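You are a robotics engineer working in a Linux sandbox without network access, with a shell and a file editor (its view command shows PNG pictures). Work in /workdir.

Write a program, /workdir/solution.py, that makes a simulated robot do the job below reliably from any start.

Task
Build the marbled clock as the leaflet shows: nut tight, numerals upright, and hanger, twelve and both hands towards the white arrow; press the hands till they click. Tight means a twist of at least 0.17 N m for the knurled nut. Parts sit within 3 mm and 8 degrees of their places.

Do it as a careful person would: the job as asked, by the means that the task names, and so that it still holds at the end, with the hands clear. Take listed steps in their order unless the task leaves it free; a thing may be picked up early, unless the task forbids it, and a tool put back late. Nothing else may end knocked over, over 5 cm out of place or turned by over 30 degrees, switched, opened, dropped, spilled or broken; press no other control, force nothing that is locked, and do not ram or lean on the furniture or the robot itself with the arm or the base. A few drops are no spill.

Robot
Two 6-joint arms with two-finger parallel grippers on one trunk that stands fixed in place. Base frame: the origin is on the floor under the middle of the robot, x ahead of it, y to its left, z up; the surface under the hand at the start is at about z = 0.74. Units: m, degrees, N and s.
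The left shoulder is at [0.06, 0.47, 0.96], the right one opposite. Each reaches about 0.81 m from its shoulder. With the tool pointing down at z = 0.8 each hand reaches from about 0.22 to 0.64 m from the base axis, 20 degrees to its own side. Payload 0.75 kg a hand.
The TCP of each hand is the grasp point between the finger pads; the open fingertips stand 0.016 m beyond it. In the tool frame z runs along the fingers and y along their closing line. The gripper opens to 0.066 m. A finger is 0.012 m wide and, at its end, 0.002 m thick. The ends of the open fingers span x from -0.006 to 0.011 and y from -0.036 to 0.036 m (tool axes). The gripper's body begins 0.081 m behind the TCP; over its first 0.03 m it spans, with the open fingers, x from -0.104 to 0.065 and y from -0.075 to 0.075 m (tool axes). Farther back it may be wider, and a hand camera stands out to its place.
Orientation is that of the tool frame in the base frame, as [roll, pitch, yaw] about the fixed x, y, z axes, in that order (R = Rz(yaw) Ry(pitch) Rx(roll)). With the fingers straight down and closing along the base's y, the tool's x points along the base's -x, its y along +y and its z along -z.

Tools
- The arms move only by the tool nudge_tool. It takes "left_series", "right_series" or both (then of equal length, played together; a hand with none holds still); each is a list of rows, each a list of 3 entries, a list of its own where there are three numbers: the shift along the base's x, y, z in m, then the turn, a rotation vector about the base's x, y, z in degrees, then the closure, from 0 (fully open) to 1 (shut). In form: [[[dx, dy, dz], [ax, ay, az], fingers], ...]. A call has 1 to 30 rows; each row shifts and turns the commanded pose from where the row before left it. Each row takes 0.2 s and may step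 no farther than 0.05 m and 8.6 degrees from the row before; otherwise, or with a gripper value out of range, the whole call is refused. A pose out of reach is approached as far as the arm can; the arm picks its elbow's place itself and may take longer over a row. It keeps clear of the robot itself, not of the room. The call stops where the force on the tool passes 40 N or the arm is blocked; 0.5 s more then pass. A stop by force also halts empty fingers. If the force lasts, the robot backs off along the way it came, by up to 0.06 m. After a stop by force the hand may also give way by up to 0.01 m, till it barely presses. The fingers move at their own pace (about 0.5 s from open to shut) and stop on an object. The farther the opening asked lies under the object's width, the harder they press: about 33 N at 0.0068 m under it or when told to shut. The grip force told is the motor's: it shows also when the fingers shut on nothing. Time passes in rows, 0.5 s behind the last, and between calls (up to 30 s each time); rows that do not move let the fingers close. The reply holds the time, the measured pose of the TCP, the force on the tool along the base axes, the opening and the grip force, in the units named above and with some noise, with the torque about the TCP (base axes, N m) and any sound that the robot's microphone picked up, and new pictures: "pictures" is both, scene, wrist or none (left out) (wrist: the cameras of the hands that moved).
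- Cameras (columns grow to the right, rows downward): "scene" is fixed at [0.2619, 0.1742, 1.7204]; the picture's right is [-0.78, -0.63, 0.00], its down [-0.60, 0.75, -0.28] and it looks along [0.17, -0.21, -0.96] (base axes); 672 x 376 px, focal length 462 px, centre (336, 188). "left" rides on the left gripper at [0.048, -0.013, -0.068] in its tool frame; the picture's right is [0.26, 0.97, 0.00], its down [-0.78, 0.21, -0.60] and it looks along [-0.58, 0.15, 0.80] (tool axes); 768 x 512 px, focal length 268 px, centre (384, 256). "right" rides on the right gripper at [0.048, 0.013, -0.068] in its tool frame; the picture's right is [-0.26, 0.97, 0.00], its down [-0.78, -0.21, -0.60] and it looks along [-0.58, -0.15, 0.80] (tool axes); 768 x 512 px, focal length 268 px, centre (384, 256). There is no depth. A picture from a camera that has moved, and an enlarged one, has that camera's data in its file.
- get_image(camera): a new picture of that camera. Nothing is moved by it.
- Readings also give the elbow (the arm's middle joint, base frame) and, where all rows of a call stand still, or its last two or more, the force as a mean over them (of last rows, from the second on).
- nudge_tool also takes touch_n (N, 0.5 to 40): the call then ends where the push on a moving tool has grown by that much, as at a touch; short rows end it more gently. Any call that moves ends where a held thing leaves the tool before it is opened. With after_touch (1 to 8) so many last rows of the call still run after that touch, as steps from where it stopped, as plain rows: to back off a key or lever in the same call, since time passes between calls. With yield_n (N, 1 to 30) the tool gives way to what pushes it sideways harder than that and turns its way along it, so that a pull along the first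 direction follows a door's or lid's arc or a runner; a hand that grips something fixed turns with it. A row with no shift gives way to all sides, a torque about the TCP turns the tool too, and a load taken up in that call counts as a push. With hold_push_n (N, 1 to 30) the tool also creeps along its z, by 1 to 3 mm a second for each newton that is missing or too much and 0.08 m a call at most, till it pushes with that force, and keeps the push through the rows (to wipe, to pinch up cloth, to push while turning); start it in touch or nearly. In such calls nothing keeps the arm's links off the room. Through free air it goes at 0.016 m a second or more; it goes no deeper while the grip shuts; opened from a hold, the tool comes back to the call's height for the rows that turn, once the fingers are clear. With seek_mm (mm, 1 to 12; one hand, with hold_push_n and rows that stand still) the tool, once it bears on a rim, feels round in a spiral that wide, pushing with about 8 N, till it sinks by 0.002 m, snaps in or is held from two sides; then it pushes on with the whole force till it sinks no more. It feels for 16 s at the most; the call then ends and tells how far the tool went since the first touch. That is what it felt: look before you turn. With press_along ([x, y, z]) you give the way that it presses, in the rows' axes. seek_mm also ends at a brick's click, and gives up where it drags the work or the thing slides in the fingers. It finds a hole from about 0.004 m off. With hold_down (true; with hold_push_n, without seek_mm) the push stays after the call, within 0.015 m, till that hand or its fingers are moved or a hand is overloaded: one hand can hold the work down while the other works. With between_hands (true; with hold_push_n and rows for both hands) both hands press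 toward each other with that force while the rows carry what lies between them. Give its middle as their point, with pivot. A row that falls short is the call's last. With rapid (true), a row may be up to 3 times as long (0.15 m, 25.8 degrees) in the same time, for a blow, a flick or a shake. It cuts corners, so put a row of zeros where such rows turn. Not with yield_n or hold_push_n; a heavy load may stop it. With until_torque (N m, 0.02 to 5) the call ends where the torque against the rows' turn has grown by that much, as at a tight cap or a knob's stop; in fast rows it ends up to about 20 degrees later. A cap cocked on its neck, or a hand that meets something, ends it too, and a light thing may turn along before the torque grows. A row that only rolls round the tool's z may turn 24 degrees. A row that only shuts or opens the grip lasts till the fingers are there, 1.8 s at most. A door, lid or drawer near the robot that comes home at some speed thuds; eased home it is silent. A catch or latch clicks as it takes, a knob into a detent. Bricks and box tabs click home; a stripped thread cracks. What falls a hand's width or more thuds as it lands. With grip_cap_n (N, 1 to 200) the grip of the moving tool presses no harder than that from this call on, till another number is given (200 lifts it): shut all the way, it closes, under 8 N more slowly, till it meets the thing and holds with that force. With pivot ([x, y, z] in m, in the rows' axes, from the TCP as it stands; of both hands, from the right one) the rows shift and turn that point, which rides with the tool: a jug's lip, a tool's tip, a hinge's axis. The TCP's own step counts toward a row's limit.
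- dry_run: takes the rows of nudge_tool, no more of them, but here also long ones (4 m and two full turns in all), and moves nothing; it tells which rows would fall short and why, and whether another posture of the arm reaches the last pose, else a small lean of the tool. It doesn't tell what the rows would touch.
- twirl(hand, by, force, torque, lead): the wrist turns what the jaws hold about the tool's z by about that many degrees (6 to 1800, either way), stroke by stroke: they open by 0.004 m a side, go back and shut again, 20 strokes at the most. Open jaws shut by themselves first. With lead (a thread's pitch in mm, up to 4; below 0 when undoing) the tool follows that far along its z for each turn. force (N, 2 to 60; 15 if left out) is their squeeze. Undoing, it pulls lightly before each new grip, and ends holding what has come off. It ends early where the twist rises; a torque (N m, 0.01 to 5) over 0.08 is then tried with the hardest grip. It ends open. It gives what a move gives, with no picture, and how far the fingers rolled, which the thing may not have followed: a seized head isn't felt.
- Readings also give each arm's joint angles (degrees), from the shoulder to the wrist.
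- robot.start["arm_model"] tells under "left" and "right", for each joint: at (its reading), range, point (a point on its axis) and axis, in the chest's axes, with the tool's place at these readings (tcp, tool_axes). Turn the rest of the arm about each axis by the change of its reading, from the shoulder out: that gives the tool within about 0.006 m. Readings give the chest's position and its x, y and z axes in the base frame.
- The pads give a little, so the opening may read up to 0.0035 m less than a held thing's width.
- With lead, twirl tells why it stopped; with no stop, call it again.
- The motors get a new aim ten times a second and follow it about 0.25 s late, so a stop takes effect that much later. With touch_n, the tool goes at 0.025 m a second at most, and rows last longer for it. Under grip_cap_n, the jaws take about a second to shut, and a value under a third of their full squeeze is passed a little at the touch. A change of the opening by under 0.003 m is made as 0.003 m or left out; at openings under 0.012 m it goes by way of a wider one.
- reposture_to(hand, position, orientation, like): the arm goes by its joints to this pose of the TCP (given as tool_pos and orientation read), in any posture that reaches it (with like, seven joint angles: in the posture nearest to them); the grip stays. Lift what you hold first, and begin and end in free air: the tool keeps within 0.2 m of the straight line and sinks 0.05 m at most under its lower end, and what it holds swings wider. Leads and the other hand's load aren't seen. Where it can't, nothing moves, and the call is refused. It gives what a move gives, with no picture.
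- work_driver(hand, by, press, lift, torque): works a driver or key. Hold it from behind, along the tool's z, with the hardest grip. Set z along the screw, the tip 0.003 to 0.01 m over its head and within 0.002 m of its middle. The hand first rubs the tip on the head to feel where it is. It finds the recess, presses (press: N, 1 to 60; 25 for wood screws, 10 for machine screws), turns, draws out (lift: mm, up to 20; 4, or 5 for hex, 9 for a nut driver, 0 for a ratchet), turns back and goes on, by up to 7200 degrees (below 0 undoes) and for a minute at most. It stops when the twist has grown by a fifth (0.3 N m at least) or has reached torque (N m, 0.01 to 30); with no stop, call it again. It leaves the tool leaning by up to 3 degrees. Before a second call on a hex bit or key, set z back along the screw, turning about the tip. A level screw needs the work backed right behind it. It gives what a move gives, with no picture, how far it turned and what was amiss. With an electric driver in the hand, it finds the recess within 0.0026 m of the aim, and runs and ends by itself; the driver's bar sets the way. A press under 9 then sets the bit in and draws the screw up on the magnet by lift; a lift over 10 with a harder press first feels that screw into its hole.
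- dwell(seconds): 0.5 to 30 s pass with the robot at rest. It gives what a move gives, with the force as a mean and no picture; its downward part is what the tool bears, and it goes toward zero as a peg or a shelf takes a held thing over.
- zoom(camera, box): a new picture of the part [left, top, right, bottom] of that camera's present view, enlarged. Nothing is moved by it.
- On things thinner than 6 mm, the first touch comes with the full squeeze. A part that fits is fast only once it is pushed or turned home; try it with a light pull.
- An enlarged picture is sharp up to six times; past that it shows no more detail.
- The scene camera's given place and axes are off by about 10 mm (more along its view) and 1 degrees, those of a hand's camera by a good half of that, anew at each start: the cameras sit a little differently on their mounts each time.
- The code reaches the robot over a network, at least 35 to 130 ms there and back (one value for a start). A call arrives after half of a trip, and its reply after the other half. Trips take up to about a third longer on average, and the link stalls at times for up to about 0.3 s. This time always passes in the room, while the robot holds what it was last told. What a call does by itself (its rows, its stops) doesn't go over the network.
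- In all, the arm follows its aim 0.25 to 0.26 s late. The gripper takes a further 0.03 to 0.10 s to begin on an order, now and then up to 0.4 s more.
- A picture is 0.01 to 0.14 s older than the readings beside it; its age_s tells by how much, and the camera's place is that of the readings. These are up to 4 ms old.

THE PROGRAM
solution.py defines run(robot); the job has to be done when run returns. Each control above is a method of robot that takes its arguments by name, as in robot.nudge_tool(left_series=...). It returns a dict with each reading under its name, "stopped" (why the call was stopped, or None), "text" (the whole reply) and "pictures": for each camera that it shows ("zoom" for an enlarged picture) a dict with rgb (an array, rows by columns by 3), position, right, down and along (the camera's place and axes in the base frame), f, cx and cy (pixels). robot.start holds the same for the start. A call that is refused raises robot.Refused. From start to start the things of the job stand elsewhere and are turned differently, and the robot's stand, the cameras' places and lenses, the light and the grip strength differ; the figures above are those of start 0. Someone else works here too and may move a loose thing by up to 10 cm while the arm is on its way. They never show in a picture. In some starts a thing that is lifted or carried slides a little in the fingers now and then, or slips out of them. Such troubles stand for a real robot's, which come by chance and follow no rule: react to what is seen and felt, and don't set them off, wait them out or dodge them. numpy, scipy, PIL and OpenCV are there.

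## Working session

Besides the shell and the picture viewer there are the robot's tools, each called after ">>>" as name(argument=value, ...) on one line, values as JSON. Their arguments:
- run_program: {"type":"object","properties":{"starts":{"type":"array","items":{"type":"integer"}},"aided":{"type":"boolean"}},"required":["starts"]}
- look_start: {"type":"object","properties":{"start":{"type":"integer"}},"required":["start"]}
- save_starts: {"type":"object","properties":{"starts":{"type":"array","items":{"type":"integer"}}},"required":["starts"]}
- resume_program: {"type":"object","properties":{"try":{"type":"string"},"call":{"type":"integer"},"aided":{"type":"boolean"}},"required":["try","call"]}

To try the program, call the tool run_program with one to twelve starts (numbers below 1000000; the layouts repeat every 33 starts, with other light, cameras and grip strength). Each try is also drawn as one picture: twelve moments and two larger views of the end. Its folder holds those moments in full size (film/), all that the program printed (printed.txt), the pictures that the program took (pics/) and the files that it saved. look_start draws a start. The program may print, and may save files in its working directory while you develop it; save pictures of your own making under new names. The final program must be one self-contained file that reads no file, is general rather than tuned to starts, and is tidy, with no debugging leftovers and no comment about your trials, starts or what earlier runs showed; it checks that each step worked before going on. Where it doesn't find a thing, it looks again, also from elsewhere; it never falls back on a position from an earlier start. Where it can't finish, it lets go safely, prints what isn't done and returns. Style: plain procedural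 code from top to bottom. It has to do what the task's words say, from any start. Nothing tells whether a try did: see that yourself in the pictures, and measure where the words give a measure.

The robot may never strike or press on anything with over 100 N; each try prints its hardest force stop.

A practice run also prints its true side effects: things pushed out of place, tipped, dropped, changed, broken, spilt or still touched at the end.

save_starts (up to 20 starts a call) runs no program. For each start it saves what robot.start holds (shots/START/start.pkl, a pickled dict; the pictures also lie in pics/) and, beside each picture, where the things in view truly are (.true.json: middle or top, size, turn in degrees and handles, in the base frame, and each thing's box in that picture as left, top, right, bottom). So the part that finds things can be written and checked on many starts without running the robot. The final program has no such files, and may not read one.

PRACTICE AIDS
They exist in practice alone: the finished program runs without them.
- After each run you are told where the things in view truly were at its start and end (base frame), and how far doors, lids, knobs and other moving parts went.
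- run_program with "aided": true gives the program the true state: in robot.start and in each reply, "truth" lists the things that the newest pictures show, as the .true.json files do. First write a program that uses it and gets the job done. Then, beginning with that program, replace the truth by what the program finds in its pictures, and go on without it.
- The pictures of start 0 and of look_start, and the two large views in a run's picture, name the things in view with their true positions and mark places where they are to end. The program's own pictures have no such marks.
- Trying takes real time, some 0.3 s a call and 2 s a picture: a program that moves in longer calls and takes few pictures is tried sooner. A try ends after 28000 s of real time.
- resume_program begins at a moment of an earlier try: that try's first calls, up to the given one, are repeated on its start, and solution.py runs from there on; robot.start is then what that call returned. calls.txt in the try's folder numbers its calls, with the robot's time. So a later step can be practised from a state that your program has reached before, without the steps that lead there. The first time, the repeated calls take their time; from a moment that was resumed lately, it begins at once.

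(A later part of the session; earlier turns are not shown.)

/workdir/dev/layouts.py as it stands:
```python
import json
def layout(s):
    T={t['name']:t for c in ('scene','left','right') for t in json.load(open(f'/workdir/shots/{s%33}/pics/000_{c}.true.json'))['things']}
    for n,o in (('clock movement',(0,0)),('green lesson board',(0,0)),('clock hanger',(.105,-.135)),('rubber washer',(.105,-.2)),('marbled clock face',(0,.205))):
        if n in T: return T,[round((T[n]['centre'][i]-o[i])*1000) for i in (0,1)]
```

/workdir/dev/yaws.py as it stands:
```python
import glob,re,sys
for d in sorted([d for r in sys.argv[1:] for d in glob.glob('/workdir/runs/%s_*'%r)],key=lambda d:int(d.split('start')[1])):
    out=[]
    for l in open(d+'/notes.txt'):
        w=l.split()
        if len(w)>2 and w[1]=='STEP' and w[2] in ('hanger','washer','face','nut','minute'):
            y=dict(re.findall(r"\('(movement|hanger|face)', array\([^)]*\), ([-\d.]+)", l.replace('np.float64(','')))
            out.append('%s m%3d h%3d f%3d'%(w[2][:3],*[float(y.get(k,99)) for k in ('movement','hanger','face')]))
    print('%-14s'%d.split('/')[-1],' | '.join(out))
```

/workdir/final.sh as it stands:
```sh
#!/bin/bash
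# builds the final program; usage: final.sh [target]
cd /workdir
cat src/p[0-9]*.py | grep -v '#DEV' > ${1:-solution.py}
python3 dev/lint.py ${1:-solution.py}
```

```bash
cd /workdir && python3 dev/brief.py 051 | cut -c1-260; python3 dev/yaws.py 051 | cut -c1-200
```

```text
332 Po1:han Po1:was P?P^Po0:fac Po0:nut Po0:twe PPo1:thr Po1:six Po0:nin Po1*:hou PPPPo0*:min  0/-1
334 Po1:han Po1:was PPo0:fac Po1:nut Po0:twe PPo1:thr Po0:six Po0:nin Po7*:hou Po4*:min  -1/-1
336 Po1:han Po1:was PPPo1:fac Po0:nut Po0:twe Po0:thr PPo1:six Po1:nin PPPo1*:hou Po5*:min  1/1
337 Po0:han Po2:was PPPPo0:fac Po1:nut Po1:twe Po0:thr Po2:six Po1:nin Po2*:hou P^PPPo1oPo0*:min  0/0
338 Po0:han Po0:was PPPPo0:fac Po1:nut Po1:twe Po0:thr Po1:six ?PPPo0:nin Po1*:hou Po6*:min  -1/1
347 Po1:han Po3:was PPPo1:fac Po1:nut Po1:twe Po2:thr Po1:six ?PPPo1:nin Po0*:hou Po6*:min  0/0
350 Po0:han Po1:was Po1:fac Po0:nut Po2:twe Po1:thr PPo1:six Po0:nin PPPo1*:hou Po1*:min  1/-1
352 Po0:han Po1:was PPo1:fac Po1:nut Po2:twe Po0:thr Po0:six Po1:nin DPPPPo1*:hou Po0*:min  1/0
371 Po0:han Po0:was PPPPo0:fac Po1:nut Po1:twe Po1:thr Po1:six Po1:nin Po0*:hou PPo1*:min  -2/0
385 Po0:han Po1:was PPo0:fac ?Po0:nut Po0:twe Po1:thr Po0:six Po0:nin DDDPPPo1*:hou Po6*:min  3/2
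404 Po0:han Po1:was PPPPo0:fac Po1:nut Po1:twe Po6Po0:thr Po2:six Po0:nin Po0*:hou Po5*:min  -1/1
437 Po0:han Po3:was ?PPPo0:fac Po0:nut Po1:twe Po1:thr Po0:six Po0:nin Po1*:hou Po1*:min  -1/2
051_start332   han m  0 h  2 f 25 | was m  0 h  1 f 25 | fac m  0 h  2 f  2 | nut m -1 h -1 f -2 | min m  0 h  0 f -1
051_start334   han m  0 h  2 f 25 | was m  0 h  2 f 25 | fac m  0 h  2 f  2 | nut m  0 h -1 f  0 | min m  0 h -1 f -1
051_start336   han m  0 h  1 f 25 | was m  0 h  1 f 25 | fac m  0 h  1 f  1 | nut m  0 h  1 f  1 | min m  0 h  1 f  1
051_start337   han m  0 h  1 f 25 | was m  0 h  1 f 25 | fac m  0 h  1 f  1 | nut m  0 h  0 f  1 | min m  0 h  0 f  0
051_start338   han m  0 h  0 f 25 | was m  0 h  0 f 25 | fac m  0 h  1 f  3 | nut m  0 h  0 f  1 | min m  0 h -1 f  1
051_start347   han m  0 h  1 f 25 | was m  0 h  1 f 25 | fac m  0 h  1 f  2 | nut m  0 h  0 f  0 | min m  0 h  0 f  0
051_start350   han m  0 h  2 f 25 | was m  0 h  2 f 25 | fac m  0 h  2 f  1 | nut m -1 h  1 f -1 | min m  0 h  1 f -1
051_start352   han m  0 h  1 f 25 | was m  0 h  1 f 25 | fac m  0 h  1 f  1 | nut m  0 h  1 f  1 | min m  0 h  1 f  0
051_start371   han m  0 h  2 f 25 | was m  0 h  2 f 25 | fac m  0 h  2 f  3 | nut m  0 h -1 f  1 | min m -1 h -2 f  0
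051_start385   han m  0 h  2 f 25 | was m  0 h  2 f 25 | fac m  0 h  2 f  3 | nut m  0 h  2 f  2 | min m  0 h  3 f  2
051_start404   han m  0 h  1 f 25 | was m  0 h  1 f 25 | fac m  0 h  1 f  3 | nut m  0 h -1 f  2 | min m  0 h -1 f  1
051_start437   han m  0 h  1 f 25 | was m  0 h  2 f 25 | fac m  0 h  1 f  3 | nut m  0 h  0 f  2 | min m  0 h -1 f  2
```

```bash
cd /workdir && cat src/p3_calib.py
```

```text
# ---------------------------------------------------------------- pictures

def camera_pose(picture):
    """The camera's pose in the base frame, as the picture gives it."""
    axes = np.array([picture['right'], picture['down'], picture['along']]).T
    return frame(Rotation.from_matrix(axes).as_matrix(), np.array(picture['position']) * 1000)


def project(view, points, camera=None):
    """The pixels (whole numbers at their middles) at which a view shows some points."""
    X = apply(inverse(view['camera'] if camera is None else camera), points)
    return X[..., :2] / np.maximum(X[..., 2:], 5.0) * view['f'] + view['centre']


def on_level(view, pixels, z):
    """The points at height z that a view shows at some pixels."""
    pixels = (np.asarray(pixels, float) - view['centre']) / view['f']
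    rays = np.concatenate([pixels, np.ones_like(pixels[..., :1])], -1) @ view['camera'][:3, :3].T
    eye = view['camera'][:3, 3]
    return eye + rays * (z - eye[2]) / np.minimum(rays[..., 2:], -0.05)


def sample(image, pixels, outside=0):
    """An image's values at rows of pixels."""
    pixels = np.asarray(pixels, np.float32)
    flat = pixels.reshape(-1, pixels.shape[-2], 2)
    values = cv2.remap(image, flat[..., 0], flat[..., 1], cv2.INTER_LINEAR, borderValue=(outside,) * 3)
    return values.reshape(pixels.shape[:-1] + image.shape[2:])


def blur(image, sigma):
    return cv2.GaussianBlur(image, (0, 0), sigma)


def paint(mask, pixels, value=1):
    """Fills the convex hull of some pixels."""
    corners = np.round(np.clip(pixels, -20000, 20000) * 16).astype(np.int32)
    cv2.fillConvexPoly(mask, cv2.convexHull(corners), value, shift=4)


def grown(mask, radius):
    disc = cv2.getStructuringElement(cv2.MORPH_ELLIPSE, (2 * radius + 1, 2 * radius + 1))
    return cv2.dilate(mask.astype(np.uint8), disc) > 0


def make_view(picture, camera, gains=1.0):
    return {'rgb': np.minimum(picture['rgb'] * gains, 255).astype(np.float32), 'f': picture['f'], 'camera': camera,
            'centre': np.array([picture['cx'], picture['cy']]) - 0.5,
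            'hidden': np.zeros(picture['rgb'].shape[:2], np.uint8)}


def hide_fingers(view, hand):
    """Marks the part of a hand's view that its own fingers cover."""
    view['hidden'][:] = 0
    for side in (1, -1):
        hull = finger_hull(ARM[hand]['opening'], side, 75)
        hull[4:] += [[dx, side * dy, 0] for dx in (-3, 3) for dy in (-2, 2)]
        root = (FINGER_ROOT + [0, ARM[hand]['opening'] / 2, 0]) * [1, side, 1]
        for part in (hull, root):
            paint(view['hidden'], project(view, part, ARM[hand]['mount']))
    view['hidden'] = grown(view['hidden'], int(view['f'] / 110)).astype(np.uint8)


def snap(hand, box=None):
    """A new picture of a hand's camera, or an enlarged part of one, placed by the arm's calibration."""
    arm = ARM[hand]
    if box is None:
        reply = STATE['robot'].get_image(camera=hand)
    else:
        reply = STATE['robot'].zoom(camera=hand, box=box)
    listen(reply)
    picture = reply['pictures'][hand if box is None else 'zoom']
    if arm['link'] is None:   # from here on, the pictures tell how far the arm creeps
        arm['link'] = inverse(camera_pose(picture)) @ arm['read']
    arm['q'] = backward(hand, camera_pose(picture) @ arm['link'])
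    view = make_view(picture, tool(hand) @ arm['mount'], arm['gains'])
    view.update(hand=hand, q=arm['q'], held=arm['holds'])
    hide_fingers(view, hand)
    keep(view, reply)  #DEV
    return view


def ramp(x, zero, one):
    return np.clip((x - zero) / (one - zero), 0, 1)


def chroma(rgb):
    """The logarithms of red and of blue over green; shade doesn't change them."""
    logs = np.log(rgb + 8)
    return logs[..., 0] - logs[..., 1], logs[..., 2] - logs[..., 1]


def greenness(rgb):
    """1 on the board, 0 on whatever is grey, brown or blue."""
    red, blue = chroma(rgb)
    return ramp(red + blue, -0.14, -0.26) * ramp(red, 0.05, 0.0) * ramp(blue, -0.02, -0.07)


def blueness(rgb):
    return np.clip(((rgb[..., 2] - rgb[..., 0]) / (rgb.sum(-1) + 30) - 0.04) / 0.04, 0, 1) * (rgb[..., 2] > rgb[..., 1])


def darkness(rgb):
    return np.clip((105 - rgb.max(-1)) / 30, 0, 1)


# ---------------------------------------------------------------- fitting models to pictures

def solve_pose(misfit, x, prior, scale, rounds=3):
    """Robust Gauss-Newton steps for a small vector with a prior about zero.

    Gives the vector and the information that the misfits hold about it.
    """
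    for _ in range(rounds):
        r = misfit(x)
        J = np.array([(misfit(x + 0.02 * e) - r) / 0.02 for e in np.eye(len(x))]).T
        weights = 1 / (1 + (r / scale) ** 2) / (2 * scale) ** 2
        information = J.T @ (J * weights[:, None])
        x = x - np.linalg.solve(information + prior, J.T @ (r * weights) + prior @ x)
    return x, information


def match_regions(image, known, pixels_for, wanted, x, prior, sigmas):
    """Shifts a model until a 0..1 image has the wanted values at its points, from blurred to sharp."""
    for sigma in sigmas:
        weight = blur(known.astype(np.float32), sigma)
        soft = blur((image * known).astype(np.float32), sigma) / np.maximum(weight, 0.02)
        for _ in range(3):
            seen = sample(weight, pixels_for(x)) > 0.6
            x, _ = solve_pose(lambda v: (sample(soft, pixels_for(v)) - wanted(sigma, x))[seen], x, prior, 0.3, 1)
    return x


def search_edges(view, pixels, normals, reach, image=None):
    """Looks along the normals for the strongest edge, or for the steepest fall of a 0..1 image.

    Gives the edges' pixels and which of them were found.
    """
    offsets = np.arange(-reach - 2.5, reach + 2.6, 0.5)
    lines = pixels[:, None] + offsets[:, None] * normals[:, None]
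    if image is None:
        strength = norm(ndimage.gaussian_filter1d(sample(view['rgb'], lines), 1.0, axis=1, order=1)) / 4
    else:
        strength = -ndimage.gaussian_filter1d(sample(image, lines), 1.6, axis=1, order=1) / 0.05
    strength *= 1 - 0.3 * (offsets / offsets[0]) ** 2
    strength[sample(view['hidden'], lines, 1) > 0] = 0
    strength[:, :4] = strength[:, -4:] = 0
    best = np.clip(strength.argmax(1), 1, len(offsets) - 2)
    a, b, c = (strength[np.arange(len(best)), best + k] for k in (-1, 0, 1))
    offset = offsets[best] + 0.25 * np.clip((a - c) / np.minimum(a - 2 * b + c, -1e-6), -2, 2)
    return pixels + offset[:, None] * normals, (b > 1) & (a > 0) & (c > 0)


def outline(view, hulls, camera, spacing=3.0):
    """Points on the outline of some convex bodies as a camera sees them, and the outward normals there."""
    shadows = [project(view, hull, camera).astype(np.float32) for hull in hulls]
    orders = [cv2.convexHull(shadow, returnPoints=False).ravel() for shadow in shadows]
    points, normals = [], []
    for hull, shadow, order in zip(hulls, shadows, orders):
        closed = np.r_[order, order[0]]
        sides = np.diff(shadow[closed], axis=0)
        ends = np.r_[0, np.cumsum(norm(sides) + 1e-6)]
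        along = np.arange(spacing / 2, ends[-1], max(spacing, ends[-1] / 150))
        k = np.searchsorted(ends, along) - 1
        t = ((along - ends[k]) / (ends[k + 1] - ends[k]))[:, None]
        X = hull[closed[k]] * (1 - t) + hull[closed[k + 1]] * t
        n = np.c_[sides[k, 1], -sides[k, 0]] / (norm(sides[k])[:, None] + 1e-6)
        beside = project(view, X, camera) + 1.5 * n
        free = np.ones(len(X), bool)
        for other, other_order in zip(shadows, orders):
            if other is not shadow:
                corners = other[other_order]
                e = np.roll(corners, -1, 0) - corners
                out = ((beside[:, None] - corners) * np.c_[e[:, 1], -e[:, 0]]).sum(-1) / (norm(e) + 1e-6)
                free &= out.max(1) > 0.5
        points.append(X[free])
        normals.append(n[free])
    return np.vstack(points), np.vstack(normals)


# ---------------------------------------------------------------- the board and the arms' calibration

TABLE, BOARD, RACK_TOP, POST_TOP, SHAFT_TOP = 740.0, 752.0, 762.1, 773.1, 807.0
FACE_RADIUS, FACE_THICKNESS, FACE_TOP, SOCKET_RADIUS, SOCKET_HALF = 80.0, 8.0, 782.0, 62.0, 4.2


def rim(corners, spacing, hole=False):
    """Points along the upper edge of a level polygon, each with the direction of the open side."""
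    points, outward = [], []
    for a, b in zip(corners, np.roll(corners, -1, 0)):
        count = max(1, int(norm(b - a) / spacing))
        for t in (np.arange(count) + 1) / (count + 1):
            points.append(a + (b - a) * t)
            outward.append(np.cross(b - a, [0, 0, -1 if hole else 1]) / norm(b - a))
    return np.hstack([points, outward])


def round_rim(radius, z, count, x=0.0, y=0.0, hole=False):
    return np.hstack([ring(radius, z, count, x, y), ring(-1 if hole else 1, 0, count)])


BOARD_RIM = rim(rectangle(-159.5, 159.5, -299.5, 299.5, BOARD), 9)
RACK_RIMS = np.vstack(
    [rim(rectangle(6, 34, -283, -123, RACK_TOP), 6)]
    + [rim(rectangle(15.3, 24.7, -144.7 - 42 * i, -135.3 - 42 * i, RACK_TOP), 3, True) for i in range(4)])
CRADLE_RIMS = np.vstack(
    [[p for p in rim(rectangle(-45, 45, -45, 45, 764.5), 4) if abs(p[:2]).min() < 34]]
    + [round_rim(8, POST_TOP, 16, x, y) for x in (-46.7, 46.7) for y in (-46.7, 46.7)])
FACE_RIM = round_rim(FACE_RADIUS, 0, 120)
SOCKET_RIMS = np.vstack([rim(apply(turn(2, a) @ shift(SOCKET_RADIUS, 0, 0), rectangle(
    -SOCKET_HALF, SOCKET_HALF, -SOCKET_HALF, SOCKET_HALF, 0)), 2, True) for a in (0, 90, 180, 270)])

# The spread of an arm's errors: stand, joints, tool, and the rest that changes from pose to pose.
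ERROR_SPREAD = np.array([25] * 2 + [5] + [0.3] * 3 + [2.5] * 6 + [0.7] * 3 + [0.6] * 3 + [0.5] * 3 + [0.15] * 3)


def moved_rims(rims, T):
    return np.hstack([apply(T, rims[:, :3]), rims[:, 3:] @ T[:3, :3].T])


def rim_normals(view, rims, camera):
    ahead = rims[:, :3] + 0.1 * np.cross(rims[:, 3:], [0, 0, 1])
    along = project(view, ahead, camera) - project(view, rims[:, :3], camera)
    return np.c_[along[:, 1], -along[:, 0]] / (norm(along)[:, None] + 1e-9)


def rim_edges(view, rims, camera, reach, image=None):
    """Finds the rims that a camera sees clear of their own side walls: points, pixels and normals."""
    X, outward = rims[:, :3], rims[:, 3:]
    pixels, normals = project(view, X, camera), rim_normals(view, rims, camera)
    sight = camera[:3, 3] - X
    wall = (sight * outward).sum(1) / sight[:, 2] ** 2 * 8 * view['f']
    edges, found = search_edges(view, pixels, normals, reach, image)
    found &= ((wall < 0) | (wall > reach + 2.5) | (image is not None)) & (sight @ camera[:3, 2] < -20)
    return X[found], edges[found], normals[found]


def fixed_edges(view, camera, reach):
    """Finds the edges whose places on the board are known at this stage."""
    fixtures = RACK_RIMS if STATE['face_on'] else np.vstack([RACK_RIMS, CRADLE_RIMS])
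    found = (rim_edges(view, BOARD_RIM, camera, reach, (view['rgb'][..., 1] - view['rgb'][..., 0]) / 30),
             rim_edges(view, fixtures, camera, reach))
    return [np.vstack(both) for both in zip(*found)]


def match_board(view, camera_for, prior, sigmas):
    """Lays the board roughly over the green of a picture."""
    xs, ys = np.arange(-220, 221, 8.0), np.arange(-360, 361, 8.0)
    X = np.stack(np.broadcast_arrays(xs[:, None], ys[None, :], BOARD), -1)
    x, y = X[..., 0], X[..., 1]
    green = (abs(x) < 160) & (abs(y) < 300) & (np.maximum(abs(x), abs(y)) > 48)
    green &= (abs(x - 20) > 14) | (abs(y + 203) > 80)
    known = (view['hidden'] == 0) & (darkness(view['rgb']) < 0.5)

    def wanted(sigma, v):
        eye = camera_for(v)[:3, 3]
        face = eye + (np.array([0, 205, 786]) - eye) * (eye[2] - BOARD) / (eye[2] - 786)
        model = green & (np.hypot(x - face[0], y - face[1]) > FACE_RADIUS * (eye[2] - BOARD) / (eye[2] - 786))
        return blur(model.astype(np.float32), sigma * (eye[2] - BOARD) / view['f'] / 8)

    return match_regions(greenness(view['rgb']), known, lambda v: project(view, X, camera_for(v)), wanted,
                         np.zeros(len(prior)), prior, sigmas)


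def find_board(pictures):
    """Places the green board roughly, from what all cameras show of the table."""
    xs, ys = np.arange(0, 900, 10.0), np.arange(-700, 800, 10.0)
    X = vector(xs[None, :], ys[:, None], BOARD)
    votes = np.zeros(X.shape[:2], np.float32)
    for camera, picture in pictures.items():
        view = make_view(picture, camera_pose(picture))
        rgb = blur(view['rgb'], 1.5)
        vote = (2 * greenness(rgb) - 1) * (1 - darkness(rgb)) * (1 - blueness(rgb))
        votes += sample(vote, project(view, X)) * (1.0 if camera == 'scene' else 0.3)
    choices = []
    for angle in np.arange(-20, 21, 1.0):
        x, y, _ = np.moveaxis(apply(turn(2, -angle), X[35:116, 15:76] - X[75, 45]), -1, 0)
        beyond = np.maximum(abs(x) - 160, abs(y) - 300)
        pattern = np.clip(-beyond / 10, -1, 1) * (beyond < 50)
        scores = cv2.filter2D(votes, -1, pattern.astype(np.float32), borderType=cv2.BORDER_CONSTANT)
        choices.append((scores.max(), angle, X.reshape(-1, 3)[scores.argmax()]))
    score, angle, middle = max(choices, key=lambda choice: choice[0])
    note('board', score, angle, middle)  #DEV
    STATE['board_from_base'] = inverse(shift(*middle[:2], 0) @ turn(2, angle))
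    return score > 900


def calibrate_mount(hand):
    """Finds where a hand's camera truly sits, from the outline of the fingers before it."""
    arm = ARM[hand]
    view = snap(hand)
    view['hidden'][:] = 0
    dark = darkness(view['rgb'])
    hulls = [finger_hull(arm['opening'], side) for side in (1, -1)]
    long_hulls = [finger_hull(arm['opening'], side, 40) for side in (1, -1)]
    model, near = np.zeros(dark.shape, np.float32), np.zeros(dark.shape, np.uint8)
    for hull, long_hull in zip(hulls, long_hulls):
        paint(model, project(view, long_hull, arm['given_mount']))
        paint(near, project(view, hull[:4], arm['given_mount']))
    rows, columns = np.nonzero(grown(near, 45)[::3, ::3])
    pixels = np.c_[columns, rows][None] * 3.0
    rays = np.concatenate([(pixels - view['centre']) / view['f'], np.ones((1, len(rows), 1))], -1)
    X = apply(arm['given_mount'], rays * apply(inverse(arm['given_mount']), TIP)[2])
    prior = np.diag(1 / np.array([6, 6, 6, 0.3, 0.3, 0.3]) ** 2)

    def mount_for(v):
        return arm['given_mount'] @ twist(np.r_[v, np.zeros(6 - len(v))])

    v = match_regions(dark, np.ones(dark.shape, bool), lambda v: project(view, X, mount_for(v)),
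                      lambda sigma, v: sample(blur(model, sigma), pixels), np.zeros(3), prior[:3, :3], (20, 10, 4))
    v = np.r_[v, 0, 0, 0]
    for reach in (6, 3, 2):
        points, normals = outline(view, hulls, mount_for(v))
        end = points[:, 2] > -4
        points, normals = points[end], normals[end]
        edges, found = search_edges(view, project(view, points, mount_for(v)), normals, reach,
                                    -view['rgb'].mean(-1) / 100)

        def misfit(v):
            return ((project(view, points, mount_for(v)) - edges) * normals).sum(1)[found]

        v, _ = solve_pose(misfit, v, prior, reach / 6)
    note('mount', hand, v, found.mean(), np.median(abs(misfit(v))))  #DEV
    if (abs(misfit(v)) < 0.7).sum() < 0.6 * len(points):
        return False
    arm['mount'] = mount_for(v)
    return True


def balance_colours(view):
    """Sets a camera's gains so that the board has its own green and the table is grey."""
    pixels = project(view, vector(np.arange(-150, 151, 6)[None], np.arange(-290, 100, 6)[:, None], BOARD))
    colours = sample(blur(view['rgb'], 1), pixels)
    red, blue = (np.median(c) for c in chroma(colours[greenness(colours) > 0.5]))
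    gains = ARM[view['hand']]['gains'] * np.exp([-0.155 - red, 0, -0.17 - blue])
    ARM[view['hand']]['gains'] = gains / gains.min()


def look(hand):
    """Takes a picture and refines the arm's calibration by the board's edges in it."""
    view = snap(hand)
    calibrate(view)
    return view


def board_may_have_slid(distance):
    """Widens both arms' doubt of where the board lies."""
    for arm in ARM.values():
        arm['P'][:6, :6] += np.diag([distance, distance, 0, 0, 0, distance / 8]) ** 2


def place_camera(view, expected, prior, v, reaches):
    """Shifts a camera till the board's edges lie over those in its view.

    Gives how many edges then agree, their share, the shift and the information about it.
    """
    for reach in reaches:
        X, edges, normals = fixed_edges(view, expected @ twist(v), reach)
        if len(X) < 25:
            return 0, 0.0, v, None

        def misfit(v):
            return ((project(view, X, expected @ twist(v)) - edges) * normals).sum(1)

        v, information = solve_pose(misfit, v, prior, reach / 5)
    good = abs(misfit(v)) < 0.6
    return good.sum(), good.mean(), v, information


def calibrate(view, lost=False):
    """One step of a Kalman filter over an arm's errors; gives whether the picture fitted.

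    Where it doesn't, the filter may have lost its way, and is tried again with its first doubts.
    """
    hand, q = view['hand'], view['q']
    arm = ARM[hand]
    fading = np.ones(24)
    fading[18:] = np.exp(-norm((q - arm['seen_at']) / [8, 8, 8, 20, 20, 30]) - 0.1)
    x = arm['x'] * fading
    P = arm['P'] * np.outer(fading, fading) + np.diag(ERROR_SPREAD ** 2 * (1 - fading ** 2 + 0.5 * lost))

    def offset(x):
        return untwist(inverse(expected) @ tool_at(hand, q, x) @ arm['mount'])

    def jacobian(x):
        return np.array([(offset(x + 0.05 * e) - offset(x)) / 0.05 for e in np.eye(24)]).T

    expected = tool_at(hand, q, x) @ arm['mount']
    J = jacobian(x)
    spread = J @ P @ J.T
    prior = np.linalg.inv(spread)
    doubt = np.sqrt(np.trace(spread[3:, 3:]) + np.trace(spread[:3, :3]) / 9)
    starts = [np.zeros(6)] + [match_board(view, lambda v: expected @ twist(v), prior, sigmas)
                              for sigmas in ((24, 12, 6, 3), (8, 4)) if doubt > 1.2]
    reaches = (8, 5, 3, 2) if doubt > 0.8 else (4, 2.5, 2)
    count, share, v, information = max((place_camera(view, expected, prior, v, reaches) for v in starts),
                                       key=lambda fit: fit[0])
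    note('calib', hand, count, share, v, v @ prior @ v, doubt, lost)  #DEV
    if share < 0.6 or doubt > 1.5 and (count < 100 or share < 0.7):
        return not lost and calibrate(view, lost=True)
    measured = v + np.linalg.solve(information + 1e-6 * prior, prior @ v)
    noise = np.linalg.inv(information / 2 + 1e-6 * prior) + np.diag([0.1] * 3 + [0.04] * 3) ** 2
    new = x
    for _ in range(3):
        J = jacobian(new)
        gain = P @ J.T @ np.linalg.inv(J @ P @ J.T + noise)
        new = x + gain @ (measured - offset(new) - J @ (x - new))
    arm['x'], arm['P'], arm['seen_at'] = new, P - gain @ J @ P, q
    arm['errors'] = arm_errors(hand, new)
    view['camera'] = tool_at(hand, q) @ arm['mount']
    return True


def wake_up(robot):
    """Reads the start, finds the board and parks both arms."""
    STATE.clear()
    WORLD.clear()
    STATE.update(robot=robot, face_on=False, board_from_base=np.eye(4), leaflet=(shift(185, 0, TABLE), 330),
                 clicked=set(), handling=None, random=np.random.default_rng(0))
    for hand in SIDE:
        ARM[hand] = {'x': np.zeros(24), 'P': np.diag(ERROR_SPREAD ** 2), 'seen_at': np.zeros(6), 'asked': WIDEST,
                     'parked': False, 'slack': np.zeros(6), 'lag': np.zeros(6), 'holds': None, 'gains': 1.0}
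    read(robot.start)
    for hand, arm in ARM.items():
        assume_command(hand, arm['q'], False)
        arm['given_mount'] = arm['mount'] = inverse(arm['read']) @ camera_pose(robot.start['pictures'][hand])
        arm['errors'] = arm_errors(hand, arm['x'])
        arm['lens'] = {'f': robot.start['pictures'][hand]['f'], 'centre': np.array([383.5, 255.5])}
    for hand in SIDE:
        park(hand)
    found = find_board(robot.start['pictures']) or find_board(
        {camera: robot.get_image(camera=camera)['pictures'][camera] for camera in ('scene', 'left', 'right')})
    for hand, arm in ARM.items():
        arm['errors'] = arm_errors(hand, arm['x'])
    return found
```

```bash
cd /workdir && ./final.sh | tail -1 && grep -nE "DEV|note\(|pickle|open\(|truth|traceback|import " solution.py; awk 'length>120' solution.py | wc -l; md5sum solution.py; cp solution.py /tmp/final_v1.py; cp solution.py final_v1.txt
```

```text
2279 lines
6:import itertools
7:import re
9:import cv2
10:import numpy as np
11:from scipy import ndimage
12:from scipy.spatial.transform import Rotation
0
e400fac0fe4b7872bfb355fa4a6a37ea  solution.py
```

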